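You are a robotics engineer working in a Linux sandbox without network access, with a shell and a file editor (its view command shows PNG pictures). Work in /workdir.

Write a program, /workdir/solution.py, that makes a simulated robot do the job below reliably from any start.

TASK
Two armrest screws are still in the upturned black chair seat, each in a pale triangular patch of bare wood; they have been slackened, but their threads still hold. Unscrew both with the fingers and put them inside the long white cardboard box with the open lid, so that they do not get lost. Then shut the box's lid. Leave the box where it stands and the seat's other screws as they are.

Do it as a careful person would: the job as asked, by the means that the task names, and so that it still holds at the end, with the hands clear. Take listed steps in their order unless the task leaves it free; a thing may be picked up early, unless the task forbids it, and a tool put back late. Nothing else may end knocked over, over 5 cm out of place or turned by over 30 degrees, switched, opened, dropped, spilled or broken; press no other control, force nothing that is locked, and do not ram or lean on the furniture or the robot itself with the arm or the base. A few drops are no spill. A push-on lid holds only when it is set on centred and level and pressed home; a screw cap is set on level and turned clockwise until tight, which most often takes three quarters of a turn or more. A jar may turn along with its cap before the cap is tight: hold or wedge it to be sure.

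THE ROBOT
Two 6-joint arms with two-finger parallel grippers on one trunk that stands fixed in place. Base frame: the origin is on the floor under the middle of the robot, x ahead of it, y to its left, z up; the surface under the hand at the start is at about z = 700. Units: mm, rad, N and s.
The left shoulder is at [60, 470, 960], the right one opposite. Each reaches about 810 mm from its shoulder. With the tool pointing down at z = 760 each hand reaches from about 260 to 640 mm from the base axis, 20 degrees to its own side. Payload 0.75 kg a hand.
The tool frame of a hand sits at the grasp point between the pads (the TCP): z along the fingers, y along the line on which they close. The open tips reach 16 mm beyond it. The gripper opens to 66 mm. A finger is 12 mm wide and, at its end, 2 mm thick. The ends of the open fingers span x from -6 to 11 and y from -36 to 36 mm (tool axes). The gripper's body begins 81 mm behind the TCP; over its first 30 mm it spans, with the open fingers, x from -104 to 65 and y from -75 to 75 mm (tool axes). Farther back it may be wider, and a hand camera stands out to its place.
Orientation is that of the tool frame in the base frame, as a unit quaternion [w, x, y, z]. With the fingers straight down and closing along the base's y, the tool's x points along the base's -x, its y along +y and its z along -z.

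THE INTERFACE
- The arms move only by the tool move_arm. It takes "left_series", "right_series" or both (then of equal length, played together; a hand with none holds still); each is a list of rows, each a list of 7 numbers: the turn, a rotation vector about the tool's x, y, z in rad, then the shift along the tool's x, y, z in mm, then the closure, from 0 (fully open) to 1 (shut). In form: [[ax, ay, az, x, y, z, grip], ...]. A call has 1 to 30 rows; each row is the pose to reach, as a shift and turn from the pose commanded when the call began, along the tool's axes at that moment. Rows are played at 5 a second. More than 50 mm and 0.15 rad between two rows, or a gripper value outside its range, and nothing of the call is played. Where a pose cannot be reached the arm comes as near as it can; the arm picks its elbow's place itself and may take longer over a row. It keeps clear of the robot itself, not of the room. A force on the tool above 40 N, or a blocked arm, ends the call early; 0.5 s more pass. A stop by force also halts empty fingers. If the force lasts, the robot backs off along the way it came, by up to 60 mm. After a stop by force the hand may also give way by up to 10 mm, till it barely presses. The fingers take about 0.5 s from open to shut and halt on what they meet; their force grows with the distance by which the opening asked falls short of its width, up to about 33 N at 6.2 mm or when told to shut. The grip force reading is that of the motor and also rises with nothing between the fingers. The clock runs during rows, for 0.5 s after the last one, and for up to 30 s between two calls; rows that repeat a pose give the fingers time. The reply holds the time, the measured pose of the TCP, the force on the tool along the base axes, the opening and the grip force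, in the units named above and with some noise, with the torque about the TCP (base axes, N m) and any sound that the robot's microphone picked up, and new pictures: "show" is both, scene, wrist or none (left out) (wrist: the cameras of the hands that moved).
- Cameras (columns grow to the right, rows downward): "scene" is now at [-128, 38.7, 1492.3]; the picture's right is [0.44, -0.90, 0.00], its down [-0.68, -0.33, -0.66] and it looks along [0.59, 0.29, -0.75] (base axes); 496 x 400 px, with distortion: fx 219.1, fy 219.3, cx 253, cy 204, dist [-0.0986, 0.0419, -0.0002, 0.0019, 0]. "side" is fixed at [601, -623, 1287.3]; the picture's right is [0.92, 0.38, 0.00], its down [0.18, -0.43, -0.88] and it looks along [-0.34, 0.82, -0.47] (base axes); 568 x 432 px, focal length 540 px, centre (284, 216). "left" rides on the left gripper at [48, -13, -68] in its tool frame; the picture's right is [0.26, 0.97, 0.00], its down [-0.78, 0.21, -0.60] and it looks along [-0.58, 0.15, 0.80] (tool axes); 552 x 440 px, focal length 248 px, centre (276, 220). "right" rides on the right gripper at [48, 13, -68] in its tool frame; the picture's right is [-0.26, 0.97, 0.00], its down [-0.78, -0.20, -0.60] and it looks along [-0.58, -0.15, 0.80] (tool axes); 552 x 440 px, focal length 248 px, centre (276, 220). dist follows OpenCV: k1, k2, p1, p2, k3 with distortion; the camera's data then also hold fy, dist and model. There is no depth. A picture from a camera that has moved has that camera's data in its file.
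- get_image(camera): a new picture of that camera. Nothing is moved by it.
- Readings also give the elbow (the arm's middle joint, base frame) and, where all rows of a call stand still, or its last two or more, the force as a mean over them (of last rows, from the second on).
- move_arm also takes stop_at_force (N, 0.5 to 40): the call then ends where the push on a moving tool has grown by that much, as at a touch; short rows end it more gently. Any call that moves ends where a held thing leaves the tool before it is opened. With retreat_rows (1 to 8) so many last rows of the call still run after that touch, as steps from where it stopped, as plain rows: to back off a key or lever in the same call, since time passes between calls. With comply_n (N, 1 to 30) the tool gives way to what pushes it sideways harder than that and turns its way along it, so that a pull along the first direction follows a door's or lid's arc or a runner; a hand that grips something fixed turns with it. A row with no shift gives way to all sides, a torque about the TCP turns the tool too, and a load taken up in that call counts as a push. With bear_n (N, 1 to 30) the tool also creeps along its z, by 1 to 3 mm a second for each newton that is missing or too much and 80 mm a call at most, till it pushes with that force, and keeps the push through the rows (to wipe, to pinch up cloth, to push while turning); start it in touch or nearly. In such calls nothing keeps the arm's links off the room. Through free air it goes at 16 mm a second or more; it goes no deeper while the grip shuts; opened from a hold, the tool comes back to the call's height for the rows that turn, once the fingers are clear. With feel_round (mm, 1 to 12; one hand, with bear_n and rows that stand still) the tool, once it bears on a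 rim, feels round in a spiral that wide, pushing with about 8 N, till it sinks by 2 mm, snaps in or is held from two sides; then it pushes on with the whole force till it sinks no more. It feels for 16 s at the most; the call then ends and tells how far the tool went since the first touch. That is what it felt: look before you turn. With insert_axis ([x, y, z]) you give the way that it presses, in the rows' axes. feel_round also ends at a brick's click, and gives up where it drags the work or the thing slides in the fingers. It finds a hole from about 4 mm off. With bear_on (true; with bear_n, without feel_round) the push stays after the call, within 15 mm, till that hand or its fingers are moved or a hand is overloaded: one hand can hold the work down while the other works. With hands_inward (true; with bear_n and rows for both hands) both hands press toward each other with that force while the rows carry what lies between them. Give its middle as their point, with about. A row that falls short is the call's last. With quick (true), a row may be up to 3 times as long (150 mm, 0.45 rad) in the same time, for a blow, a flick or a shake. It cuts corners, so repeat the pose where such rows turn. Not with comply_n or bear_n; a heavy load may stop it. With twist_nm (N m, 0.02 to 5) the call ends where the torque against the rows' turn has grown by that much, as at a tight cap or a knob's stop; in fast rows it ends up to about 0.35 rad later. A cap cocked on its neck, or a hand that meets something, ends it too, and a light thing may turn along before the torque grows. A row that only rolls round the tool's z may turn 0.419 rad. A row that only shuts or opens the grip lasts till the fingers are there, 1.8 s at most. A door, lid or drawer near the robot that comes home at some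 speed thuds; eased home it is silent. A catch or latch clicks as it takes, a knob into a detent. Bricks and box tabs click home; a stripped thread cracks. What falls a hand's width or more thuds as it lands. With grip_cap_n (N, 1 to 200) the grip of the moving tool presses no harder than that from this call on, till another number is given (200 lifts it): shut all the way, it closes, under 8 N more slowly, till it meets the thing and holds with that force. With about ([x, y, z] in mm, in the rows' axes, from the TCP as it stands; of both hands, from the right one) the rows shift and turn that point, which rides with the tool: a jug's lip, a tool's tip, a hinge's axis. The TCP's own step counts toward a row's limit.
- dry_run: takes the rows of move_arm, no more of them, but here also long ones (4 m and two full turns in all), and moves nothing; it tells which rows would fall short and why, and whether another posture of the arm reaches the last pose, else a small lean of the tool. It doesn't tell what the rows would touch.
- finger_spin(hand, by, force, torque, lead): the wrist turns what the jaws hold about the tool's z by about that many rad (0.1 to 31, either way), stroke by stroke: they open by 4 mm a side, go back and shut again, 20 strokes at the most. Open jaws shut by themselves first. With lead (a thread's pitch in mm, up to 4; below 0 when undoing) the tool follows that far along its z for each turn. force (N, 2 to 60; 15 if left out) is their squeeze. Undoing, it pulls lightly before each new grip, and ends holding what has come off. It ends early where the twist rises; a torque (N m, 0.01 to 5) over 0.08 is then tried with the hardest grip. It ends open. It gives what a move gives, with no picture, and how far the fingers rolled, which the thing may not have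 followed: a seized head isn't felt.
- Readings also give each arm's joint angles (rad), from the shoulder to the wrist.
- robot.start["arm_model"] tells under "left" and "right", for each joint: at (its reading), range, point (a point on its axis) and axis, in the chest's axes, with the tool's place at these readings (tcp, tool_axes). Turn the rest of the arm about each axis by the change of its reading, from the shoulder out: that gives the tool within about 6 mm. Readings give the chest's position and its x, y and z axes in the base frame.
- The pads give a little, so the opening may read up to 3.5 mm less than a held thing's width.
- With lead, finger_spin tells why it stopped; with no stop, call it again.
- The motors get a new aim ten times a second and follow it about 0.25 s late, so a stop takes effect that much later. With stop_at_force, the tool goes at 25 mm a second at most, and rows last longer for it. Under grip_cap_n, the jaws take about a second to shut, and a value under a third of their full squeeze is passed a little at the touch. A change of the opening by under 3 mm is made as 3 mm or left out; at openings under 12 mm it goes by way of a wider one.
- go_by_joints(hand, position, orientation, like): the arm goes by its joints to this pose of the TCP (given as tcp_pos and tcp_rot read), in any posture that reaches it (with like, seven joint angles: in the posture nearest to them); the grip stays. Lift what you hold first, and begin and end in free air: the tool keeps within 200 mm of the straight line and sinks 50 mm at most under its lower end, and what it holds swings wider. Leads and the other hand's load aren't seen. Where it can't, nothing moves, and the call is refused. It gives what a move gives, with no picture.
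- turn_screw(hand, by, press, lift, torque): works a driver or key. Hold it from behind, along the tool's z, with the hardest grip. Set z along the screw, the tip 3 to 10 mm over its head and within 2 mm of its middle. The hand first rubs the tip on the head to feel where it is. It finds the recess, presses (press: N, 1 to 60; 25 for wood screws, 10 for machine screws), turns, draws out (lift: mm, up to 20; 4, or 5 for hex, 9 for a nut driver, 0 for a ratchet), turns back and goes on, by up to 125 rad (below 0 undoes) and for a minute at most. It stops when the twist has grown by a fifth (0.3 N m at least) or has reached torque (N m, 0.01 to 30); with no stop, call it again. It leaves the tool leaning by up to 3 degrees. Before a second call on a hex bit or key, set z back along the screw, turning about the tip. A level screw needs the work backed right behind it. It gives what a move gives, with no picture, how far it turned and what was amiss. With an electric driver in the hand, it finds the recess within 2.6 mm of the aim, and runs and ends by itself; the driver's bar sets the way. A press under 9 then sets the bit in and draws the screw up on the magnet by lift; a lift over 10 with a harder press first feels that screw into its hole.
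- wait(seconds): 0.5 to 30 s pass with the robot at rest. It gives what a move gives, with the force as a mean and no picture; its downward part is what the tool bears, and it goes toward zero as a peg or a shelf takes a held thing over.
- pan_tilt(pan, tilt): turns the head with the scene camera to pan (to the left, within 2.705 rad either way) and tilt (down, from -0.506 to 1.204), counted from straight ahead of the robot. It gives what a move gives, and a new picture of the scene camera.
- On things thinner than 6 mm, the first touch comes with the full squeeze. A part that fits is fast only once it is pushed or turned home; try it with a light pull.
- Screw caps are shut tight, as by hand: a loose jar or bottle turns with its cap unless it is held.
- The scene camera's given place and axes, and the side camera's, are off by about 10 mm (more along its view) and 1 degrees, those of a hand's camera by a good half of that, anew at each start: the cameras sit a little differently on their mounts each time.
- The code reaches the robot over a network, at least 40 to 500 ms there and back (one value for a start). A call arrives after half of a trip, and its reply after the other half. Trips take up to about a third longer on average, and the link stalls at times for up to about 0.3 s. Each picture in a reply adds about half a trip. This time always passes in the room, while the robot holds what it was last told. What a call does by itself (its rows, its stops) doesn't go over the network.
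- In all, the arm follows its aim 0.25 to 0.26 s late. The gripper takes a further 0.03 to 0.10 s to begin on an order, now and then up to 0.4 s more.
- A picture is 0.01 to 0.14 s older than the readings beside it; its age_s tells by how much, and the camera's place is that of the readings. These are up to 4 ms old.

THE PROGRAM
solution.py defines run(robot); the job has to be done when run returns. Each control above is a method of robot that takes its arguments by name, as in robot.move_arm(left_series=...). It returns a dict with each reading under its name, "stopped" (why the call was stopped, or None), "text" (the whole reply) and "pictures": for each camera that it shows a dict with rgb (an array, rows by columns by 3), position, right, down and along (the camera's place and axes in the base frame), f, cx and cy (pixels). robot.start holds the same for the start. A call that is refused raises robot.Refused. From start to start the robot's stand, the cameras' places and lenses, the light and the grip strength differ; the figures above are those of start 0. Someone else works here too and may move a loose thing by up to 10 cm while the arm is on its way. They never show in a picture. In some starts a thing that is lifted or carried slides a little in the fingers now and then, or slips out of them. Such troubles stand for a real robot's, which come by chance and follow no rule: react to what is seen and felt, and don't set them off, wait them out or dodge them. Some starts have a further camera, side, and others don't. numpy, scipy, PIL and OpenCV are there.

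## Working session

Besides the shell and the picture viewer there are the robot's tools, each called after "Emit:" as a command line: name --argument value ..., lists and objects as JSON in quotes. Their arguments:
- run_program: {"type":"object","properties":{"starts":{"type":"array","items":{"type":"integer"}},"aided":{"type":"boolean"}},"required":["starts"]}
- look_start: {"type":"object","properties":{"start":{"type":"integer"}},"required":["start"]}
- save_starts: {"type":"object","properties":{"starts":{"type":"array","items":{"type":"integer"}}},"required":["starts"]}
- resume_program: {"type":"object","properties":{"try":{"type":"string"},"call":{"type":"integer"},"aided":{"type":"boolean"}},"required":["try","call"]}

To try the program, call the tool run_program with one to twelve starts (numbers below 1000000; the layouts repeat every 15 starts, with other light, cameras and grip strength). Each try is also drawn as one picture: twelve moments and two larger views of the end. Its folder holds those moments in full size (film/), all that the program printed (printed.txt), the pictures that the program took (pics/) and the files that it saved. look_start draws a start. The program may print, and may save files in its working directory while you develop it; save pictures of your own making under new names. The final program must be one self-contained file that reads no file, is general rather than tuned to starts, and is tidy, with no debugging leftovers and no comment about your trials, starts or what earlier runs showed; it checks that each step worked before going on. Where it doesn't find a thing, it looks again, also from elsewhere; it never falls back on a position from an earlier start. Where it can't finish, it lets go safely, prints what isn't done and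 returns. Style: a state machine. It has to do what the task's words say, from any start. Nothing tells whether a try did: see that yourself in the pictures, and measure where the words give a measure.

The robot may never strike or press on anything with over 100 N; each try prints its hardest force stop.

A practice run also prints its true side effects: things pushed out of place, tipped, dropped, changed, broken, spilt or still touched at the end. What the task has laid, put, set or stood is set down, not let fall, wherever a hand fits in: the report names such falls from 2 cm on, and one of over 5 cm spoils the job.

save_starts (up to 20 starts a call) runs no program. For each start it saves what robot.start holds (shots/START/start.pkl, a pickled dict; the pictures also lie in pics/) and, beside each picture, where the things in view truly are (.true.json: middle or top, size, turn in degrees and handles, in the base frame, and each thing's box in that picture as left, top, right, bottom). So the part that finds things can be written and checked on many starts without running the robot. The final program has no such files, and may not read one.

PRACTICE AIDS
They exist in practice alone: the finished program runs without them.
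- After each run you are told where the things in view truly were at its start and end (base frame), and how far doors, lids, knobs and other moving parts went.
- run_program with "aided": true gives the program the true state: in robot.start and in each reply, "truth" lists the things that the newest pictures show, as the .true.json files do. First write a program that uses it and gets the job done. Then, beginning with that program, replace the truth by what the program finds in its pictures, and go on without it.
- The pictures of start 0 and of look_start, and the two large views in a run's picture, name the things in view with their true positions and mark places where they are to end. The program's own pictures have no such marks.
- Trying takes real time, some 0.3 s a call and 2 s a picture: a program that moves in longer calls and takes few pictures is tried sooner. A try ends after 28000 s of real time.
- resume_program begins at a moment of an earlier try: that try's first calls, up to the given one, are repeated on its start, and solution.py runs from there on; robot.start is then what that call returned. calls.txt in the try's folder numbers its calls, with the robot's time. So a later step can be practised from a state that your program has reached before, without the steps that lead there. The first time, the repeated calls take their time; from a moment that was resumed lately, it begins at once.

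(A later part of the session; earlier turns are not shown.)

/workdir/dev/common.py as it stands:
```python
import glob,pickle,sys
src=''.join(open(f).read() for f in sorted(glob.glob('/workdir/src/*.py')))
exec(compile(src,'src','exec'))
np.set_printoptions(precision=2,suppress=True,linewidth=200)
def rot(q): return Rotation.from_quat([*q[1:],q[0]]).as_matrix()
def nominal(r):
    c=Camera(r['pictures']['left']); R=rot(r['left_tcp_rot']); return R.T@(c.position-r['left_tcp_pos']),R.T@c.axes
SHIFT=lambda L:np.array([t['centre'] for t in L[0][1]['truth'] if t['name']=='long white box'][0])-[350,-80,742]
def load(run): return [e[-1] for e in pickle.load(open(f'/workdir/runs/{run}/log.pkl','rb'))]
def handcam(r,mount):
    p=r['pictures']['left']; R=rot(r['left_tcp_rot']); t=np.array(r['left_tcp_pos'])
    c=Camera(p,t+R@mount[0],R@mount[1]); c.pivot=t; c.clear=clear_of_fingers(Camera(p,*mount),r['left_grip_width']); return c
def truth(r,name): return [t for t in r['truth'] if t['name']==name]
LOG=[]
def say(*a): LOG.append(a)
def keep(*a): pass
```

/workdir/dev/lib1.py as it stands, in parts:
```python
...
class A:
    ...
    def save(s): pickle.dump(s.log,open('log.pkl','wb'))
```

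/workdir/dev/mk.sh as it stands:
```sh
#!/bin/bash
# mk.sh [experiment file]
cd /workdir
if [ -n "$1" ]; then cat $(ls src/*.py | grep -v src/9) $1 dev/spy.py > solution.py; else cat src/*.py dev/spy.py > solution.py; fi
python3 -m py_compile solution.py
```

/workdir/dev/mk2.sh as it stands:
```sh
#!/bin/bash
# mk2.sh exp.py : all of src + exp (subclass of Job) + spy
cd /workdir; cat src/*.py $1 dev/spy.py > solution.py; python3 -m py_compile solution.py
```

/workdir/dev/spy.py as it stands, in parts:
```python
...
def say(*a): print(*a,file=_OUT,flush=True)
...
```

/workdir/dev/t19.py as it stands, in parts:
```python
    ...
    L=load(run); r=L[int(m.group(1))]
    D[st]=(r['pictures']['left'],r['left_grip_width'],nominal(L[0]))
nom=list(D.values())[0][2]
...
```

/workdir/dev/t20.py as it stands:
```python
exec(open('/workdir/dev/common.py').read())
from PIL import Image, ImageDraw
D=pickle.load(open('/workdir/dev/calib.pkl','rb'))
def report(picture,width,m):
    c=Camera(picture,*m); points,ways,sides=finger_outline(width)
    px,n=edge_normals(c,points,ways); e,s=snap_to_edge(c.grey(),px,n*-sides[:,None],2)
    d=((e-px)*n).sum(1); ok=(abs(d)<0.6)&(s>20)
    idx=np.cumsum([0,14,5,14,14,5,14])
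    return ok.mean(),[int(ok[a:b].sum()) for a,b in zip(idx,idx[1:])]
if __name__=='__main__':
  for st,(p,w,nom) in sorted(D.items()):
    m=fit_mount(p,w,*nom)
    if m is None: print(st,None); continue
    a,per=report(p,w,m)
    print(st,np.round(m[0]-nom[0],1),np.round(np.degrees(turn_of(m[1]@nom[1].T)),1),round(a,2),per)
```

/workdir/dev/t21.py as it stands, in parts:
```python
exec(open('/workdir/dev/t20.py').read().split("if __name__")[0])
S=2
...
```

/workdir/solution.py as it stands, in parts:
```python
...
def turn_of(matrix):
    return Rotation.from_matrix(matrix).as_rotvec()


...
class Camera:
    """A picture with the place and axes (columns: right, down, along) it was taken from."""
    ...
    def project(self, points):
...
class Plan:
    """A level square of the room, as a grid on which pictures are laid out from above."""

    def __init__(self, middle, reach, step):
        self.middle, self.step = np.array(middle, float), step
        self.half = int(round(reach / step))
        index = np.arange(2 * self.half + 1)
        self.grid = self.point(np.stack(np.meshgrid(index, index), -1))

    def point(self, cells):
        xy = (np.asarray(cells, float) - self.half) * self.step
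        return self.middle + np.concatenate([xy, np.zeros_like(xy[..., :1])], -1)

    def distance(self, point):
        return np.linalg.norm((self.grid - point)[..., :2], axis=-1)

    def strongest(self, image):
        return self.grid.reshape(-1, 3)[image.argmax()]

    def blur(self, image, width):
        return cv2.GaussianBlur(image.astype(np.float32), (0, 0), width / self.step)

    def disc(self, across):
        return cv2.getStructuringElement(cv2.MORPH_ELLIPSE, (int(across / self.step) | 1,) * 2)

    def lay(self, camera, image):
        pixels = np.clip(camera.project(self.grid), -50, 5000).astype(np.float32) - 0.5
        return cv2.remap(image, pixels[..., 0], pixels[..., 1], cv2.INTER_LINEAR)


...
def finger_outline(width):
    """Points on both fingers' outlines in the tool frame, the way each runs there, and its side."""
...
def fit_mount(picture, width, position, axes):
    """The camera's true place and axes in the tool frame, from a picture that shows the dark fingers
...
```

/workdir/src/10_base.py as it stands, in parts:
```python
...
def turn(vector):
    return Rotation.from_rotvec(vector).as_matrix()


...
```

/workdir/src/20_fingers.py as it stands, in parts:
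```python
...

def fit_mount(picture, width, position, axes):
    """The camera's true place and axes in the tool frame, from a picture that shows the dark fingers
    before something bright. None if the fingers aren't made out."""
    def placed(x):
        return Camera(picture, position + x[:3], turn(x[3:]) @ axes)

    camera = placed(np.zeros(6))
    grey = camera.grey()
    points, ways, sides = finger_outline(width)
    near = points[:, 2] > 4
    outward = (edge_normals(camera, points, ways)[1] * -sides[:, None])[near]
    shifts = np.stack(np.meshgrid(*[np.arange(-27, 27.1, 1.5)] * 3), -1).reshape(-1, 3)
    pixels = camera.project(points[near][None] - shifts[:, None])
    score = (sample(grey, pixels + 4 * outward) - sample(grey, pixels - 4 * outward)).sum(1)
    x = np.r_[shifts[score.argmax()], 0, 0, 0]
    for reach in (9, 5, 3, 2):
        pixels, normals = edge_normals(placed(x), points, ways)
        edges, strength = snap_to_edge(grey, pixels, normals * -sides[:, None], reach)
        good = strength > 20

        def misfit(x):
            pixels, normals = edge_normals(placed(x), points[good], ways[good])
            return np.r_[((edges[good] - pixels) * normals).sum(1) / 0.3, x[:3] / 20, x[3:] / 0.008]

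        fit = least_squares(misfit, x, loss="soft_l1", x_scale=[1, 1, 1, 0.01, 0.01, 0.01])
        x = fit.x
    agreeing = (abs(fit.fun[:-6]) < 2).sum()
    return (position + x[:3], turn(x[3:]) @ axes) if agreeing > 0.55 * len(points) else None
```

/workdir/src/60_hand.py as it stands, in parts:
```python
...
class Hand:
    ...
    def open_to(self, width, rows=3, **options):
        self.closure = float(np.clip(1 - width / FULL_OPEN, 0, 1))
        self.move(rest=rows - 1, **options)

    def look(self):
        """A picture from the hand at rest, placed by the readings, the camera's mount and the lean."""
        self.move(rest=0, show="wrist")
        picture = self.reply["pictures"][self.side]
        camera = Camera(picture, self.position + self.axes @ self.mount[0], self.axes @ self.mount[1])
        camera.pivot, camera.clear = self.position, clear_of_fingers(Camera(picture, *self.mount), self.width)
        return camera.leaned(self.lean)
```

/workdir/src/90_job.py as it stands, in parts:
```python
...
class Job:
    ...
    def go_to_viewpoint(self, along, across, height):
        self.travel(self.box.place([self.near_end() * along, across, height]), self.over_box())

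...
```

View /tmp/m.png

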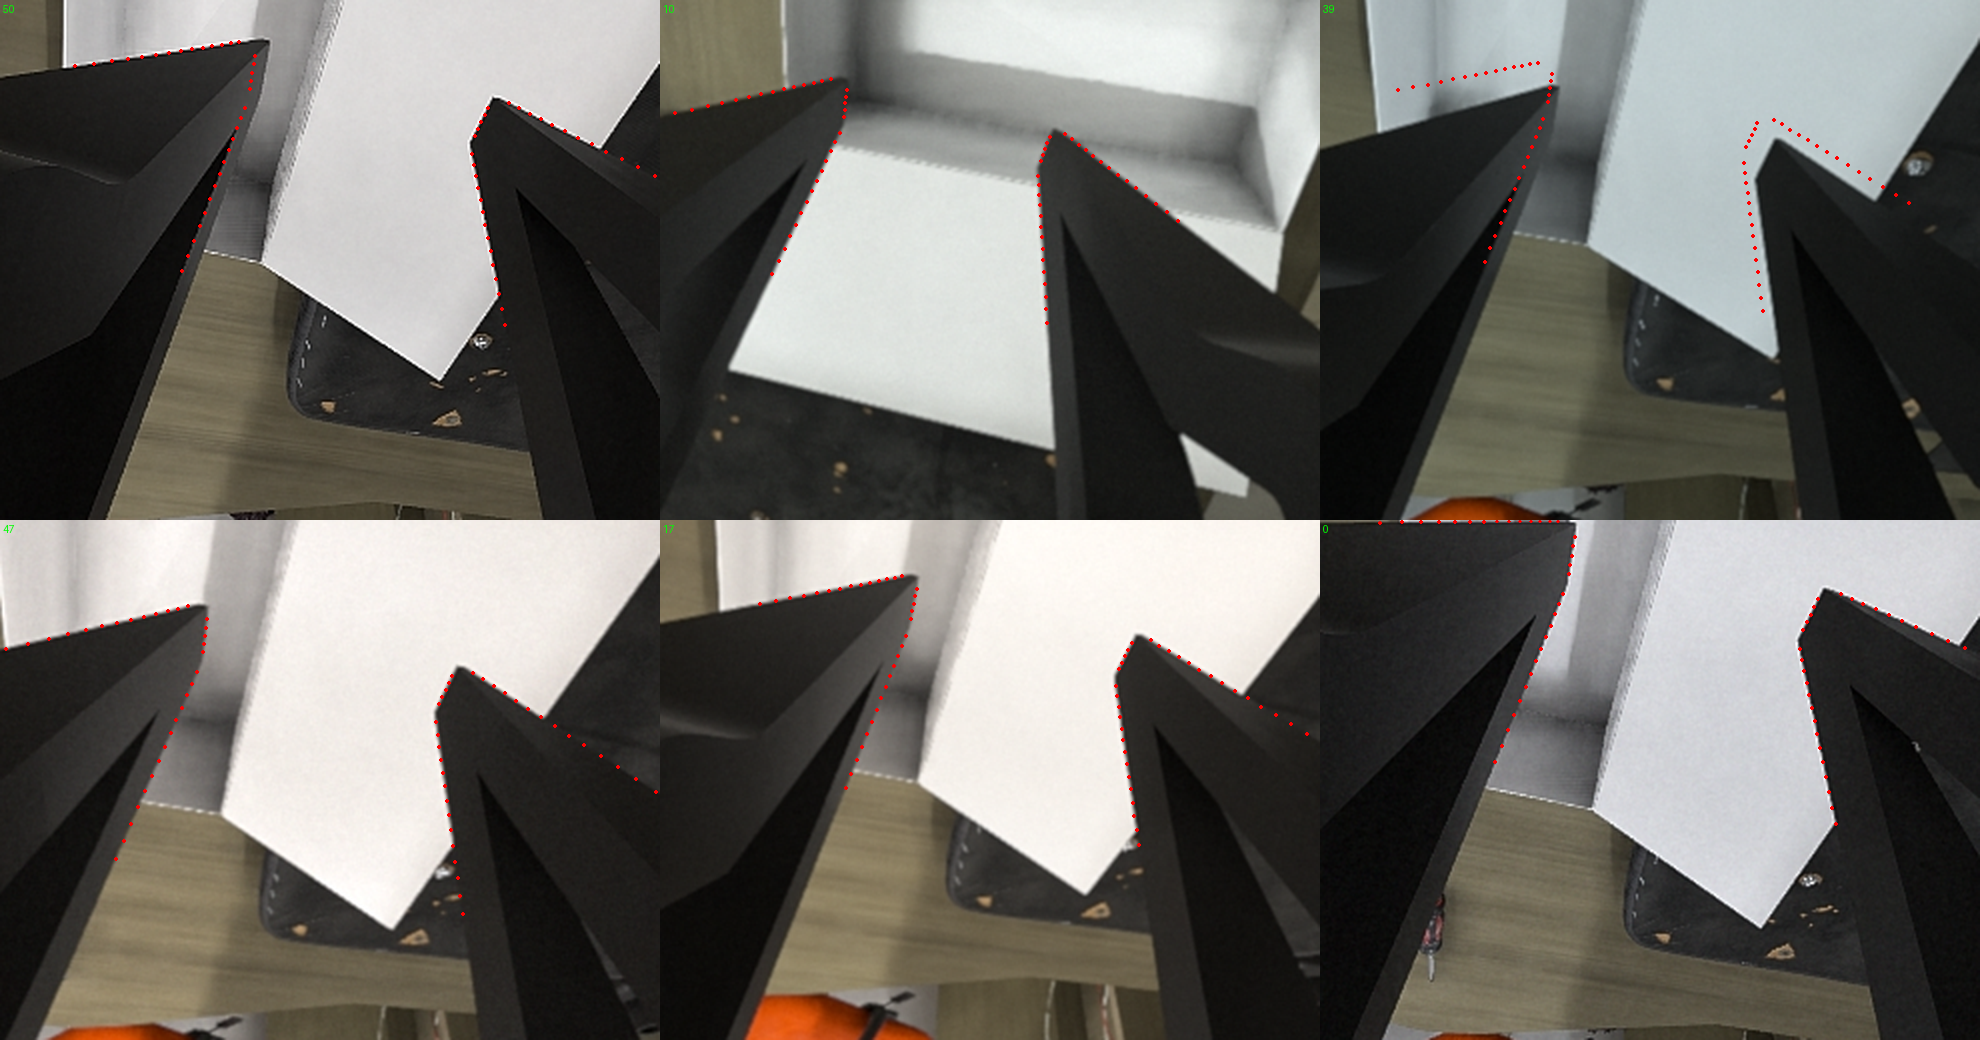

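```bash
cd /workdir && cat > dev/e19.py <<'EOF'

class Cal(Job):
    def calibrate(self):
        self.hand.open_to(40)
        for along, across, height in ((85, 80, 125), (85, 15, 125), (78, 45, 125), (70, 45, 150)):
            self.go_to_viewpoint(along, across, height)
            self.hand.look()
        return None
def run(robot): Cal(robot).run()
EOF
dev/mk2.sh dev/e19.py
```

```text
(no output)
```

Emit:
run_program --starts '[50,39,47,17,0,2,40,51]' --aided true

```text
start 50: the program ran to its end; ended at 25 s after 14 calls; force stops 0; side effects: none; picture: runs/040_start50/film.png
truly, at the start (base frame, mm): chair seat middle [513.0, 296.0, 728.0], turned -90.0 degrees; long white box lid middle [400.0, 79.0, 814.0], turned to 150.0 degrees (shut 0.0, open 150.0); long white box middle [400.0, -30.0, 742.0], turned 0.0 degrees; armrest screw middle [337.0, 245.0, 762.0], turned -90.0 degrees; armrest screw middle [337.0, 360.0, 762.0], turned -90.0 degrees; corner screw middle [350.0, 126.0, 750.0], turned -90.0 degrees; plate screw middle [443.0, 210.0, 750.0], turned -90.0 degrees; plate screw middle [443.0, 415.0, 750.0], turned -90.0 degrees; plate screw middle [585.0, 210.0, 750.0], turned -90.0 degrees; plate screw middle [585.0, 415.0, 750.0], turned -90.0 degrees
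truly, at the end (base frame, mm): chair seat middle [513.0, 296.0, 728.0], turned -90.0 degrees; long white box lid middle [400.0, 79.0, 814.0], turned to 150.0 degrees (shut 0.0, open 150.0); long white box middle [400.0, -30.0, 742.0], turned 0.0 degrees; plate screw middle [443.0, 210.0, 750.0], turned -90.0 degrees; armrest screw middle [337.0, 245.0, 762.0], turned -90.0 degrees; plate screw middle [585.0, 210.0, 750.0], turned -90.0 degrees; armrest screw middle [337.0, 360.0, 762.0], turned -90.0 degrees; plate screw middle [443.0, 415.0, 750.0], turned -90.0 degrees
truly, parts that move: long white box lid turns from 0 (shut) to 150 (open) degrees: 150 at the start, 150 to 150 on the way, 150 at the end
Not done: 2 of the 2 armrest screws not seen in the box.
Not done: the lid is not shut.

start 39: the program ran to its end; ended at 23 s after 14 calls; force stops 0; side effects: none; picture: runs/040_start39/film.png
truly, at the start (base frame, mm): chair seat middle [512.0, 346.0, 728.0], turned -90.0 degrees; long white box lid middle [400.0, 129.0, 814.0], turned to 150.0 degrees (shut 0.0, open 150.0); armrest screw middle [337.0, 410.0, 762.0], turned -90.0 degrees; long white box middle [400.0, 20.0, 742.0], turned 0.0 degrees; armrest screw middle [337.0, 295.0, 762.0], turned -90.0 degrees; corner screw middle [350.0, 176.0, 750.0], turned -90.0 degrees; plate screw middle [443.0, 465.0, 750.0], turned -90.0 degrees; plate screw middle [443.0, 260.0, 750.0], turned -90.0 degrees; plate screw middle [585.0, 465.0, 750.0], turned -90.0 degrees; plate screw middle [585.0, 260.0, 750.0], turned -90.0 degrees
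truly, at the end (base frame, mm): chair seat middle [512.0, 346.0, 728.0], turned -90.0 degrees; long white box lid middle [400.0, 129.0, 814.0], turned to 150.0 degrees (shut 0.0, open 150.0); long white box middle [400.0, 20.0, 742.0], turned 0.0 degrees; plate screw middle [443.0, 260.0, 750.0], turned -90.0 degrees; armrest screw middle [337.0, 295.0, 762.0], turned -90.0 degrees; plate screw middle [585.0, 260.0, 750.0], turned -90.0 degrees; armrest screw middle [337.0, 410.0, 762.0], turned -90.0 degrees; plate screw middle [443.0, 465.0, 750.0], turned -90.0 degrees
truly, parts that move: long white box lid turns from 0 (shut) to 150 (open) degrees: 150 at the start, 150 to 150 on the way, 150 at the end
Not done: 2 of the 2 armrest screws not seen in the box.
Not done: the lid is not shut.

start 47: the program ran to its end; ended at 20 s after 14 calls; force stops 0; side effects: none; picture: runs/040_start47/film.png
truly, at the start (base frame, mm): chair seat middle [513.0, 296.0, 728.0], turned -90.0 degrees; long white box lid middle [400.0, 79.0, 814.0], turned to 150.0 degrees (shut 0.0, open 150.0); armrest screw middle [337.0, 245.0, 762.0], turned -90.0 degrees; long white box middle [400.0, -30.0, 742.0], turned 0.0 degrees; plate screw middle [443.0, 210.0, 750.0], turned -90.0 degrees; corner screw middle [350.0, 126.0, 750.0], turned -90.0 degrees; armrest screw middle [337.0, 360.0, 762.0], turned -90.0 degrees; plate screw middle [443.0, 415.0, 750.0], turned -90.0 degrees; plate screw middle [585.0, 210.0, 750.0], turned -90.0 degrees; plate screw middle [585.0, 415.0, 750.0], turned -90.0 degrees
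truly, at the end (base frame, mm): chair seat middle [513.0, 296.0, 728.0], turned -90.0 degrees; long white box lid middle [400.0, 79.0, 814.0], turned to 150.0 degrees (shut 0.0, open 150.0); long white box middle [400.0, -30.0, 742.0], turned 0.0 degrees; armrest screw middle [337.0, 245.0, 762.0], turned -90.0 degrees; plate screw middle [585.0, 210.0, 750.0], turned -90.0 degrees; armrest screw middle [337.0, 360.0, 762.0], turned -90.0 degrees; plate screw middle [443.0, 415.0, 750.0], turned -90.0 degrees
truly, parts that move: long white box lid turns from 0 (shut) to 150 (open) degrees: 150 at the start, 150 to 150 on the way, 150 at the end
Not done: 2 of the 2 armrest screws not seen in the box.
Not done: the lid is not shut.

start 17: the program ran to its end; ended at 22 s after 14 calls; force stops 0; side effects: none; picture: runs/040_start17/film.png
truly, at the start (base frame, mm): chair seat middle [513.0, 296.0, 728.0], turned -90.0 degrees; long white box lid middle [400.0, 79.0, 814.0], turned to 150.0 degrees (shut 0.0, open 150.0); armrest screw middle [337.0, 245.0, 762.0], turned -90.0 degrees; plate screw middle [443.0, 210.0, 750.0], turned -90.0 degrees; corner screw middle [350.0, 126.0, 750.0], turned -90.0 degrees; armrest screw middle [337.0, 360.0, 762.0], turned -90.0 degrees; plate screw middle [585.0, 210.0, 750.0], turned -90.0 degrees; plate screw middle [443.0, 415.0, 750.0], turned -90.0 degrees; long white box middle [400.0, -30.0, 742.0], turned 0.0 degrees; plate screw middle [585.0, 415.0, 750.0], turned -90.0 degrees
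truly, at the end (base frame, mm): chair seat middle [513.0, 296.0, 728.0], turned -90.0 degrees; long white box lid middle [400.0, 79.0, 814.0], turned to 150.0 degrees (shut 0.0, open 150.0); long white box middle [400.0, -30.0, 742.0], turned 0.0 degrees; armrest screw middle [337.0, 245.0, 762.0], turned -90.0 degrees; plate screw middle [585.0, 210.0, 750.0], turned -90.0 degrees; armrest screw middle [337.0, 360.0, 762.0], turned -90.0 degrees; plate screw middle [443.0, 415.0, 750.0], turned -90.0 degrees
truly, parts that move: long white box lid turns from 0 (shut) to 150 (open) degrees: 150 at the start, 150 to 150 on the way, 150 at the end
Not done: 2 of the 2 armrest screws not seen in the box.
Not done: the lid is not shut.

start 0: the program ran to its end; ended at 22 s after 14 calls; force stops 0; side effects: none; picture: runs/040_start0/film.png
truly, at the start (base frame, mm): chair seat middle [463.0, 246.0, 728.0], turned -90.0 degrees; long white box lid middle [350.0, 29.0, 814.0], turned to 150.0 degrees (shut 0.0, open 150.0); armrest screw middle [287.0, 195.0, 762.0], turned -90.0 degrees; armrest screw middle [287.0, 310.0, 762.0], turned -90.0 degrees; plate screw middle [393.0, 160.0, 750.0], turned -90.0 degrees; plate screw middle [393.0, 365.0, 750.0], turned -90.0 degrees; long white box middle [350.0, -80.0, 742.0], turned 0.0 degrees; plate screw middle [535.0, 160.0, 750.0], turned -90.0 degrees; plate screw middle [535.0, 365.0, 750.0], turned -90.0 degrees
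truly, at the end (base frame, mm): chair seat middle [463.0, 246.0, 728.0], turned -90.0 degrees; long white box lid middle [350.0, 29.0, 814.0], turned to 150.0 degrees (shut 0.0, open 150.0); long white box middle [350.0, -80.0, 742.0], turned 0.0 degrees; armrest screw middle [287.0, 195.0, 762.0], turned -90.0 degrees; plate screw middle [535.0, 160.0, 750.0], turned -90.0 degrees; armrest screw middle [287.0, 310.0, 762.0], turned -90.0 degrees
truly, parts that move: long white box lid turns from 0 (shut) to 150 (open) degrees: 150 at the start, 150 to 150 on the way, 150 at the end
Not done: 2 of the 2 armrest screws not seen in the box.
Not done: the lid is not shut.

start 2: the program ran to its end; ended at 21 s after 14 calls; force stops 0; side effects: none; picture: runs/040_start2/film.png
truly, at the start (base frame, mm): chair seat middle [513.0, 296.0, 728.0], turned -90.0 degrees; long white box lid middle [400.0, 79.0, 814.0], turned to 150.0 degrees (shut 0.0, open 150.0); long white box middle [400.0, -30.0, 742.0], turned 0.0 degrees; corner screw middle [350.0, 126.0, 750.0], turned -90.0 degrees; armrest screw middle [337.0, 245.0, 762.0], turned -90.0 degrees; armrest screw middle [337.0, 360.0, 762.0], turned -90.0 degrees; plate screw middle [443.0, 210.0, 750.0], turned -90.0 degrees; plate screw middle [443.0, 415.0, 750.0], turned -90.0 degrees; plate screw middle [585.0, 210.0, 750.0], turned -90.0 degrees; plate screw middle [585.0, 415.0, 750.0], turned -90.0 degrees
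truly, at the end (base frame, mm): chair seat middle [513.0, 296.0, 728.0], turned -90.0 degrees; long white box lid middle [400.0, 79.0, 814.0], turned to 150.0 degrees (shut 0.0, open 150.0); long white box middle [400.0, -30.0, 742.0], turned 0.0 degrees; armrest screw middle [337.0, 245.0, 762.0], turned -90.0 degrees; plate screw middle [585.0, 210.0, 750.0], turned -90.0 degrees; armrest screw middle [337.0, 360.0, 762.0], turned -90.0 degrees; plate screw middle [443.0, 415.0, 750.0], turned -90.0 degrees
truly, parts that move: long white box lid turns from 0 (shut) to 150 (open) degrees: 150 at the start, 150 to 150 on the way, 150 at the end
Not done: 2 of the 2 armrest screws not seen in the box.
Not done: the lid is not shut.

start 40: the program ran to its end; ended at 21 s after 14 calls; force stops 0; side effects: none; picture: runs/040_start40/film.png
truly, at the start (base frame, mm): chair seat middle [512.0, 296.0, 728.0], turned -90.0 degrees; long white box lid middle [400.0, 79.0, 814.0], turned to 150.0 degrees (shut 0.0, open 150.0); armrest screw middle [337.0, 245.0, 762.0], turned -90.0 degrees; armrest screw middle [337.0, 360.0, 762.0], turned -90.0 degrees; plate screw middle [443.0, 210.0, 750.0], turned -90.0 degrees; corner screw middle [350.0, 126.0, 750.0], turned -90.0 degrees; plate screw middle [443.0, 415.0, 750.0], turned -90.0 degrees; plate screw middle [585.0, 210.0, 750.0], turned -90.0 degrees; long white box middle [400.0, -30.0, 742.0], turned 0.0 degrees; plate screw middle [585.0, 415.0, 750.0], turned -90.0 degrees
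truly, at the end (base frame, mm): chair seat middle [512.0, 296.0, 728.0], turned -90.0 degrees; long white box lid middle [400.0, 79.0, 814.0], turned to 150.0 degrees (shut 0.0, open 150.0); long white box middle [400.0, -30.0, 742.0], turned 0.0 degrees; armrest screw middle [337.0, 245.0, 762.0], turned -90.0 degrees; plate screw middle [443.0, 415.0, 750.0], turned -90.0 degrees
truly, parts that move: long white box lid turns from 0 (shut) to 150 (open) degrees: 150 at the start, 150 to 150 on the way, 150 at the end
Not done: 2 of the 2 armrest screws not seen in the box.
Not done: the lid is not shut.

start 51: the program ran to its end; ended at 21 s after 14 calls; force stops 0; side effects: none; picture: runs/040_start51/film.png
truly, at the start (base frame, mm): chair seat middle [462.0, 246.0, 728.0], turned -90.0 degrees; long white box lid middle [350.0, 29.0, 814.0], turned to 150.0 degrees (shut 0.0, open 150.0); long white box middle [350.0, -80.0, 742.0], turned 0.0 degrees; armrest screw middle [287.0, 195.0, 762.0], turned -90.0 degrees; plate screw middle [393.0, 160.0, 750.0], turned -90.0 degrees; corner screw middle [300.0, 76.0, 750.0], turned -90.0 degrees; armrest screw middle [287.0, 310.0, 762.0], turned -90.0 degrees; plate screw middle [393.0, 365.0, 750.0], turned -90.0 degrees; plate screw middle [535.0, 160.0, 750.0], turned -90.0 degrees; plate screw middle [535.0, 365.0, 750.0], turned -90.0 degrees
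truly, at the end (base frame, mm): chair seat middle [462.0, 246.0, 728.0], turned -90.0 degrees; long white box lid middle [350.0, 29.0, 814.0], turned to 150.0 degrees (shut 0.0, open 150.0); long white box middle [350.0, -80.0, 742.0], turned 0.0 degrees; armrest screw middle [287.0, 195.0, 762.0], turned -90.0 degrees; plate screw middle [393.0, 160.0, 750.0], turned -90.0 degrees; plate screw middle [535.0, 160.0, 750.0], turned -90.0 degrees; armrest screw middle [287.0, 310.0, 762.0], turned -90.0 degrees; plate screw middle [393.0, 365.0, 750.0], turned -90.0 degrees
truly, parts that move: long white box lid turns from 0 (shut) to 150 (open) degrees: 150 at the start, 150 to 150 on the way, 150 at the end
Not done: 2 of the 2 armrest screws not seen in the box.
Not done: the lid is not shut.
```

```bash
cd /workdir && cp dev/solution_v2.py solution.py && cat > dev/t22.py <<'EOF'
exec(open('/workdir/dev/t20.py').read().split("if __name__")[0])
S=2; ims=[]
for st in (50,39,47,17,0,51,2,40):
    L=load(f'040_start{st}'); nom=nominal(L[0])
    R=[r for r in L[1:] if 'left' in r['pictures']]
    w=R[0]['left_grip_width']
    for name,use in (('01',(0,1)),('012',(0,1,2)),('3',(3,))):
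        p=dict(R[0]['pictures']['left'],rgb=np.max([R[k]['pictures']['left']['rgb'] for k in use],axis=0))
        m=fit_mount(p,w,*nom)
        if m is None: print(st,name,None); continue
        a,per=report(p,w,m)
        print(st,name,np.round(m[0]-nom[0],1),np.round(np.degrees(turn_of(m[1]@nom[1].T)),1),round(a,2),per)
        if name=='012':
            c=Camera(p,*m); x0,y0=110,110
            im=Image.fromarray(c.rgb).crop((x0,y0,x0+330,y0+260)).resize((660,520),Image.LANCZOS); d=ImageDraw.Draw(im)
            for q in c.project(finger_outline(w)[0]):
                q=(q-[x0,y0])*S; d.ellipse([q[0]-1.5,q[1]-1.5,q[0]+1.5,q[1]+1.5],fill=(255,0,0))
            d.text((3,3),str(st),fill=(0,255,0)); ims.append(im)
M=Image.new('RGB',(3*660,2*520))
for i,im in enumerate(ims[:6]): M.paste(im,((i%3)*660,(i//3)*520))
M.save('/tmp/m.png')
EOF
python3 dev/t22.py
```

```text
50 01 [-7.9 -5.4  4.9] [ 0.  -0.   0.3] 1.0 [14, 5, 14, 14, 5, 14]
50 012 [-7.9 -5.4  4.9] [ 0.1 -0.   0.3] 1.0 [14, 5, 14, 14, 5, 14]
50 3 [-8.9 -1.8  9. ] [0.6 0.  1.7] 0.79 [14, 1, 11, 9, 4, 13]
39 01 [ 1.2 -1.8  5.7] [0.2 0.1 0.1] 0.98 [14, 5, 13, 14, 5, 14]
39 012 [ 1.3 -1.8  5.7] [0.2 0.1 0.1] 0.98 [14, 5, 13, 14, 5, 14]
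39 3 [ 1.3 -1.8  5.7] [0.2 0.1 0.1] 0.86 [14, 5, 8, 11, 5, 14]
47 01 [-3.8  1.9 16.3] [0.1 0.8 0.1] 0.97 [14, 5, 13, 13, 5, 14]
47 012 [-3.8  2.  16.2] [0.1 0.8 0.1] 0.97 [14, 5, 13, 13, 5, 14]
47 3 [-3.8  2.2 16.2] [0.2 0.8 0.2] 0.86 [14, 5, 12, 9, 5, 12]
17 01 [-3.3 -4.4  5.1] [ 0.4 -0.7 -0.5] 0.98 [14, 5, 13, 14, 5, 14]
17 012 [-3.3 -4.4  5.1] [ 0.4 -0.7 -0.5] 0.98 [14, 5, 13, 14, 5, 14]
17 3 [-3.3 -3.9  4.8] [ 0.6 -0.6 -0.3] 0.88 [14, 5, 9, 11, 5, 14]
0 01 [-13.9  -2.4  10. ] [-0.2 -0.5  0.2] 1.0 [14, 5, 14, 14, 5, 14]
0 012 [-13.9  -2.4  10. ] [-0.1 -0.5  0.2] 1.0 [14, 5, 14, 14, 5, 14]
0 3 [-14.   -2.3  10. ] [-0.1 -0.4  0.2] 0.97 [14, 5, 14, 12, 5, 14]
51 01 [-8.4  3.1 14.9] [-0.2  0.3  0.9] 0.98 [14, 5, 13, 14, 5, 14]
51 012 [-8.4  3.1 14.9] [-0.2  0.3  0.9] 0.98 [14, 5, 13, 14, 5, 14]
51 3 [-8.4  3.1 14.9] [-0.2  0.4  0.9] 0.97 [14, 5, 13, 13, 5, 14]
2 01 [ 2.5 -2.8 -4.2] [-0.8 -0.4  0.6] 1.0 [14, 5, 14, 14, 5, 14]
2 012 [ 2.5 -2.8 -4.3] [-0.8 -0.4  0.6] 1.0 [14, 5, 14, 14, 5, 14]
2 3 [ 2.6 -2.7 -4.3] [-0.7 -0.4  0.6] 0.86 [14, 5, 8, 11, 5, 14]
40 01 [ 0.8 -5.7  3.8] [ 0.   0.4 -0. ] 0.98 [14, 5, 13, 14, 5, 14]
40 012 [ 0.8 -5.7  3.7] [0.  0.4 0. ] 0.98 [14, 5, 13, 14, 5, 14]
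40 3 [ 0.7 -5.7  3.6] [0.1 0.4 0. ] 0.88 [14, 5, 8, 12, 5, 14]
```

```bash
cd /workdir && python3 - <<'EOF'
def sub(p,a,b):
    s=open(p).read(); assert s.count(a)==1,(p,a,s.count(a))
    open(p,'w').write(s.replace(a,b))
p='src/20_fingers.py'
sub(p,'''def fit_mount(picture, width, position, axes):
    """The camera's true place and axes in the tool frame, from a picture that shows the dark fingers
    before something bright. None if the fingers aren't made out."""
    def placed(x):
        return Camera(picture, position + x[:3], turn(x[3:]) @ axes)

    camera = placed(np.zeros(6))
    grey = camera.grey()
''','''def fit_mount(cameras, width, position, axes):
    """The camera's true place and axes in the tool frame, from pictures that between them show the dark
    fingers with something bright all round. None if the fingers aren't made out."""
    def placed(x):
        return Camera(cameras[0].picture, position + x[:3], turn(x[3:]) @ axes)

    grey = np.max([camera.grey() for camera in cameras], axis=0)
    camera = placed(np.zeros(6))
''')
sub(p,"agreeing > 0.55 * len(points)","agreeing > 0.85 * len(points)")
p='src/90_job.py'
sub(p,'''        self.hand.open_to(40)
        for along, across, height in ((70, 45, 150), (60, 25, 130), (60, 70, 130)):
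            self.go_to_viewpoint(along, across, height)
            camera = self.hand.look()
            mount = fit_mount(camera.picture, self.hand.width, *self.hand.mount)
            say('mount', mount and mount[0])
            if mount:
                self.hand.mount, self.calibrated = mount, True
''','''        hand, cameras = self.hand, []
        hand.open_to(40)
        for along, across in ((85, 80), (85, 15), (60, 45), (60, 105)):
            self.go_to_viewpoint(along, across, 125)
            cameras.append(hand.look())
            mount = fit_mount(cameras, hand.width, *hand.mount) if len(cameras) > 1 else None
            say('mount', mount and mount[0])
            if mount:
                hand.mount, self.calibrated = mount, True
''')
EOF
cat > dev/t23.py <<'EOF'
exec(open('/workdir/dev/t20.py').read().split("if __name__")[0])
for st in (50,39,47,17,0,51,2,40):
    L=load(f'040_start{st}'); nom=nominal(L[0])
    R=[r for r in L[1:] if 'left' in r['pictures']]
    w=R[0]['left_grip_width']
    m=fit_mount([Camera(r['pictures']['left']) for r in R[:2]],w,*nom)
    print(st,m and (np.round(m[0]-nom[0],1),np.round(np.degrees(turn_of(m[1]@nom[1].T)),1)))
EOF
python3 dev/t23.py; dev/mk.sh
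```

```text
50 (array([-7.9, -5.4,  4.9]), array([ 0.1, -0. ,  0.3]))
39 (array([ 1.2, -1.7,  5.7]), array([0.2, 0.1, 0.1]))
47 (array([-3.8,  1.9, 16.3]), array([0.1, 0.8, 0.1]))
17 (array([-3.3, -4.3,  5.1]), array([ 0.4, -0.7, -0.5]))
0 (array([-13.9,  -2.4,  10.1]), array([-0.2, -0.5,  0.2]))
51 (array([-8.4,  3.1, 14.9]), array([-0.2,  0.4,  0.9]))
2 (array([ 2.5, -2.9, -4.2]), array([-0.8, -0.4,  0.6]))
40 (array([ 0.7, -5.8,  3.8]), array([ 0. ,  0.4, -0. ]))
```

Emit:
run_program --starts '[50,39,53,10,60,61,62,63]' --aided true

```text
start 50: the program ran to its end; ended at 259 s after 133 calls; force stops 0; side effects: none; picture: runs/041_start50/film.png
truly, at the start (base frame, mm): chair seat middle [513.0, 296.0, 728.0], turned -90.0 degrees; long white box lid middle [400.0, 79.0, 814.0], turned to 150.0 degrees (shut 0.0, open 150.0); long white box middle [400.0, -30.0, 742.0], turned 0.0 degrees; armrest screw middle [337.0, 245.0, 762.0], turned -90.0 degrees; armrest screw middle [337.0, 360.0, 762.0], turned -90.0 degrees; corner screw middle [350.0, 126.0, 750.0], turned -90.0 degrees; plate screw middle [443.0, 210.0, 750.0], turned -90.0 degrees; plate screw middle [443.0, 415.0, 750.0], turned -90.0 degrees; plate screw middle [585.0, 210.0, 750.0], turned -90.0 degrees; plate screw middle [585.0, 415.0, 750.0], turned -90.0 degrees
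truly, at the end (base frame, mm): chair seat middle [513.0, 296.0, 728.0], turned -90.0 degrees; long white box lid middle [400.0, -31.0, 785.0], turned to -0.0 degrees (shut 0.0, open 150.0); plate screw middle [442.0, 210.0, 750.0], turned -90.0 degrees; corner screw middle [349.0, 126.0, 750.0], turned -90.0 degrees; plate screw middle [443.0, 415.0, 750.0], turned -90.0 degrees; plate screw middle [584.0, 210.0, 750.0], turned -90.0 degrees; plate screw middle [585.0, 415.0, 750.0], turned -90.0 degrees; long white box middle [400.0, -29.0, 742.0], turned 0.0 degrees; armrest screw middle [369.0, -28.0, 714.0], turned 112.0 degrees; armrest screw middle [349.0, -40.0, 714.0], turned 47.0 degrees
truly, parts that move: long white box lid turns from 0 (shut) to 150 (open) degrees: 150 at the start, -0 to 150 on the way, -0 at the end; tilt lock lever slides from 0 (shut) to 20 (open) mm: 0 at the start, 0 to 0 on the way, 0 at the end

start 39: the program ran to its end; ended at 233 s after 130 calls; force stops 0; side effects: none; picture: runs/041_start39/film.png
truly, at the start (base frame, mm): chair seat middle [512.0, 346.0, 728.0], turned -90.0 degrees; long white box lid middle [400.0, 129.0, 814.0], turned to 150.0 degrees (shut 0.0, open 150.0); armrest screw middle [337.0, 410.0, 762.0], turned -90.0 degrees; long white box middle [400.0, 20.0, 742.0], turned 0.0 degrees; armrest screw middle [337.0, 295.0, 762.0], turned -90.0 degrees; corner screw middle [350.0, 176.0, 750.0], turned -90.0 degrees; plate screw middle [443.0, 465.0, 750.0], turned -90.0 degrees; plate screw middle [443.0, 260.0, 750.0], turned -90.0 degrees; plate screw middle [585.0, 465.0, 750.0], turned -90.0 degrees; plate screw middle [585.0, 260.0, 750.0], turned -90.0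 degrees
truly, at the end (base frame, mm): chair seat middle [512.0, 346.0, 728.0], turned -90.0 degrees; long white box lid middle [400.0, 18.0, 785.0], turned to -0.0 degrees (shut 0.0, open 150.0); plate screw middle [442.0, 465.0, 750.0], turned -90.0 degrees; corner screw middle [349.0, 176.0, 750.0], turned -90.0 degrees; plate screw middle [584.0, 465.0, 750.0], turned -90.0 degrees; plate screw middle [584.0, 260.0, 750.0], turned -90.0 degrees
truly, parts that move: long white box lid turns from 0 (shut) to 150 (open) degrees: 150 at the start, -0 to 150 on the way, -0 at the end; tilt lock lever slides from 0 (shut) to 20 (open) mm: 0 at the start, 0 to 0 on the way, 0 at the end

start 53: the program ran to its end; ended at 292 s after 137 calls; force stops 0; side effects: none; picture: runs/041_start53/film.png
truly, at the start (base frame, mm): chair seat middle [513.0, 296.0, 728.0], turned -90.0 degrees; long white box lid middle [400.0, 79.0, 814.0], turned to 150.0 degrees (shut 0.0, open 150.0); armrest screw middle [337.0, 245.0, 762.0], turned -90.0 degrees; long white box middle [400.0, -30.0, 742.0], turned 0.0 degrees; corner screw middle [350.0, 126.0, 750.0], turned -90.0 degrees; armrest screw middle [337.0, 360.0, 762.0], turned -90.0 degrees; plate screw middle [443.0, 210.0, 750.0], turned -90.0 degrees
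truly, at the end (base frame, mm): chair seat middle [513.0, 296.0, 728.0], turned -90.0 degrees; long white box lid middle [400.0, -32.0, 785.0], turned to -0.0 degrees (shut 0.0, open 150.0); corner screw middle [350.0, 126.0, 750.0], turned -90.0 degrees; plate screw middle [443.0, 415.0, 750.0], turned -90.0 degrees; long white box middle [400.0, -30.0, 742.0], turned 0.0 degrees
truly, parts that move: long white box lid turns from 0 (shut) to 150 (open) degrees: 150 at the start, -0 to 150 on the way, -0 at the end; tilt lock lever slides from 0 (shut) to 20 (open) mm: 0 at the start, 0 to 0 on the way, 0 at the end

start 10: the program ran to its end; ended at 250 s after 148 calls; force stops 0; side effects: none; picture: runs/041_start10/film.png
truly, at the start (base frame, mm): chair seat middle [513.0, 296.0, 728.0], turned -90.0 degrees; long white box lid middle [400.0, 79.0, 814.0], turned to 150.0 degrees (shut 0.0, open 150.0); long white box middle [400.0, -30.0, 742.0], turned 0.0 degrees; corner screw middle [350.0, 126.0, 750.0], turned -90.0 degrees; armrest screw middle [337.0, 245.0, 762.0], turned -90.0 degrees; plate screw middle [443.0, 210.0, 750.0], turned -90.0 degrees; armrest screw middle [337.0, 360.0, 762.0], turned -90.0 degrees; plate screw middle [443.0, 415.0, 750.0], turned -90.0 degrees
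truly, at the end (base frame, mm): chair seat middle [512.0, 296.0, 728.0], turned -90.0 degrees; long white box lid middle [400.0, -32.0, 785.0], turned to -0.0 degrees (shut 0.0, open 150.0); plate screw middle [442.0, 211.0, 750.0], turned -90.0 degrees; corner screw middle [349.0, 127.0, 750.0], turned -90.0 degrees; plate screw middle [442.0, 416.0, 750.0], turned -90.0 degrees
truly, parts that move: long white box lid turns from 0 (shut) to 150 (open) degrees: 150 at the start, -0 to 150 on the way, -0 at the end; tilt lock lever slides from 0 (shut) to 20 (open) mm: 0 at the start, 0 to 0 on the way, 0 at the end

start 60: the program ran to its end; ended at 236 s after 136 calls; force stops 0; side effects: none; picture: runs/041_start60/film.png
truly, at the start (base frame, mm): chair seat middle [463.0, 246.0, 728.0], turned -90.0 degrees; long white box lid middle [350.0, 29.0, 814.0], turned to 150.0 degrees (shut 0.0, open 150.0); armrest screw middle [287.0, 195.0, 762.0], turned -90.0 degrees; long white box middle [350.0, -80.0, 742.0], turned 0.0 degrees; corner screw middle [300.0, 76.0, 750.0], turned -90.0 degrees; plate screw middle [393.0, 160.0, 750.0], turned -90.0 degrees; armrest screw middle [287.0, 310.0, 762.0], turned -90.0 degrees; plate screw middle [535.0, 160.0, 750.0], turned -90.0 degrees; plate screw middle [393.0, 365.0, 750.0], turned -90.0 degrees; plate screw middle [535.0, 365.0, 750.0], turned -90.0 degrees
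truly, at the end (base frame, mm): chair seat middle [462.0, 246.0, 728.0], turned -90.0 degrees; long white box lid middle [350.0, -82.0, 785.0], turned to -0.0 degrees (shut 0.0, open 150.0); corner screw middle [300.0, 76.0, 750.0], turned -90.0 degrees; plate screw middle [535.0, 160.0, 750.0], turned -90.0 degrees; plate screw middle [393.0, 365.0, 750.0], turned -90.0 degrees; long white box middle [350.0, -80.0, 742.0], turned 0.0 degrees; armrest screw middle [263.0, -67.0, 714.0], turned 108.0 degrees; armrest screw middle [295.0, -79.0, 714.0], turned 112.0 degrees; plate screw middle [535.0, 365.0, 750.0], turned -90.0 degrees
truly, parts that move: long white box lid turns from 0 (shut) to 150 (open) degrees: 150 at the start, -0 to 150 on the way, -0 at the end; tilt lock lever slides from 0 (shut) to 20 (open) mm: 0 at the start, 0 to 0 on the way, 0 at the end

start 61: the program ran to its end; ended at 255 s after 140 calls; force stops 0; side effects: none; picture: runs/041_start61/film.png
truly, at the start (base frame, mm): chair seat middle [513.0, 346.0, 728.0], turned -90.0 degrees; long white box lid middle [400.0, 129.0, 814.0], turned to 150.0 degrees (shut 0.0, open 150.0); armrest screw middle [337.0, 410.0, 762.0], turned -90.0 degrees; armrest screw middle [337.0, 295.0, 762.0], turned -90.0 degrees; plate screw middle [443.0, 465.0, 750.0], turned -90.0 degrees; plate screw middle [443.0, 260.0, 750.0], turned -90.0 degrees; long white box middle [400.0, 20.0, 742.0], turned 0.0 degrees; plate screw middle [585.0, 465.0, 750.0], turned -90.0 degrees; plate screw middle [585.0, 260.0, 750.0], turned -90.0 degrees
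truly, at the end (base frame, mm): chair seat middle [513.0, 346.0, 728.0], turned -90.0 degrees; long white box lid middle [400.0, 18.0, 785.0], turned to -0.0 degrees (shut 0.0, open 150.0); plate screw middle [443.0, 465.0, 750.0], turned -90.0 degrees; corner screw middle [350.0, 176.0, 750.0], turned -90.0 degrees; plate screw middle [585.0, 465.0, 750.0], turned -90.0 degrees; plate screw middle [585.0, 260.0, 750.0], turned -90.0 degrees
truly, parts that move: long white box lid turns from 0 (shut) to 150 (open) degrees: 150 at the start, -0 to 150 on the way, -0 at the end; tilt lock lever slides from 0 (shut) to 20 (open) mm: 0 at the start, 0 to 0 on the way, 0 at the end

start 62: the program ran to its end; ended at 219 s after 135 calls; force stops 0; side effects: none; picture: runs/041_start62/film.png
truly, at the start (base frame, mm): chair seat middle [512.0, 296.0, 728.0], turned -90.0 degrees; long white box lid middle [400.0, 79.0, 814.0], turned to 150.0 degrees (shut 0.0, open 150.0); long white box middle [400.0, -30.0, 742.0], turned 0.0 degrees; corner screw middle [350.0, 126.0, 750.0], turned -90.0 degrees; armrest screw middle [337.0, 245.0, 762.0], turned -90.0 degrees; plate screw middle [443.0, 210.0, 750.0], turned -90.0 degrees; armrest screw middle [337.0, 360.0, 762.0], turned -90.0 degrees; plate screw middle [585.0, 210.0, 750.0], turned -90.0 degrees
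truly, at the end (base frame, mm): chair seat middle [512.0, 296.0, 728.0], turned -90.0 degrees; long white box lid middle [400.0, -32.0, 785.0], turned to -0.0 degrees (shut 0.0, open 150.0); corner screw middle [349.0, 126.0, 750.0], turned -90.0 degrees; long white box middle [400.0, -30.0, 742.0], turned 0.0 degrees; armrest screw middle [348.0, -29.0, 714.0], turned 70.0 degrees; plate screw middle [443.0, 415.0, 750.0], turned -90.0 degrees; plate screw middle [584.0, 210.0, 750.0], turned -90.0 degrees
truly, parts that move: long white box lid turns from 0 (shut) to 150 (open) degrees: 150 at the start, -0 to 150 on the way, -0 at the end; tilt lock lever slides from 0 (shut) to 20 (open) mm: 0 at the start, 0 to 0 on the way, 0 at the end

start 63: the program ran to its end; ended at 218 s after 135 calls; force stops 0; side effects: none; picture: runs/041_start63/film.png
truly, at the start (base frame, mm): chair seat middle [463.0, 246.0, 728.0], turned -90.0 degrees; long white box lid middle [350.0, 29.0, 814.0], turned to 150.0 degrees (shut 0.0, open 150.0); long white box middle [350.0, -80.0, 742.0], turned 0.0 degrees; armrest screw middle [287.0, 195.0, 762.0], turned -90.0 degrees; plate screw middle [393.0, 160.0, 750.0], turned -90.0 degrees; armrest screw middle [287.0, 310.0, 762.0], turned -90.0 degrees; corner screw middle [300.0, 76.0, 750.0], turned -90.0 degrees; plate screw middle [393.0, 365.0, 750.0], turned -90.0 degrees; plate screw middle [535.0, 160.0, 750.0], turned -90.0 degrees; plate screw middle [535.0, 365.0, 750.0], turned -90.0 degrees
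truly, at the end (base frame, mm): chair seat middle [462.0, 246.0, 728.0], turned -90.0 degrees; long white box lid middle [350.0, -85.0, 785.0], turned to -0.0 degrees (shut 0.0, open 150.0); plate screw middle [392.0, 160.0, 750.0], turned -90.0 degrees; corner screw middle [299.0, 76.0, 750.0], turned -90.0 degrees; plate screw middle [393.0, 365.0, 750.0], turned -90.0 degrees; plate screw middle [534.0, 160.0, 750.0], turned -90.0 degrees; plate screw middle [535.0, 365.0, 750.0], turned -90.0 degrees; armrest screw middle [295.0, -103.0, 714.0], turned 111.0 degrees; long white box middle [350.0, -83.0, 742.0], turned 0.0 degrees; armrest screw middle [272.0, -78.0, 714.0], turned 108.0 degrees
truly, parts that move: long white box lid turns from 0 (shut) to 150 (open) degrees: 150 at the start, -0 to 150 on the way, -0 at the end; tilt lock lever slides from 0 (shut) to 20 (open) mm: 0 at the start, 0 to 0 on the way, 0 at the end
```

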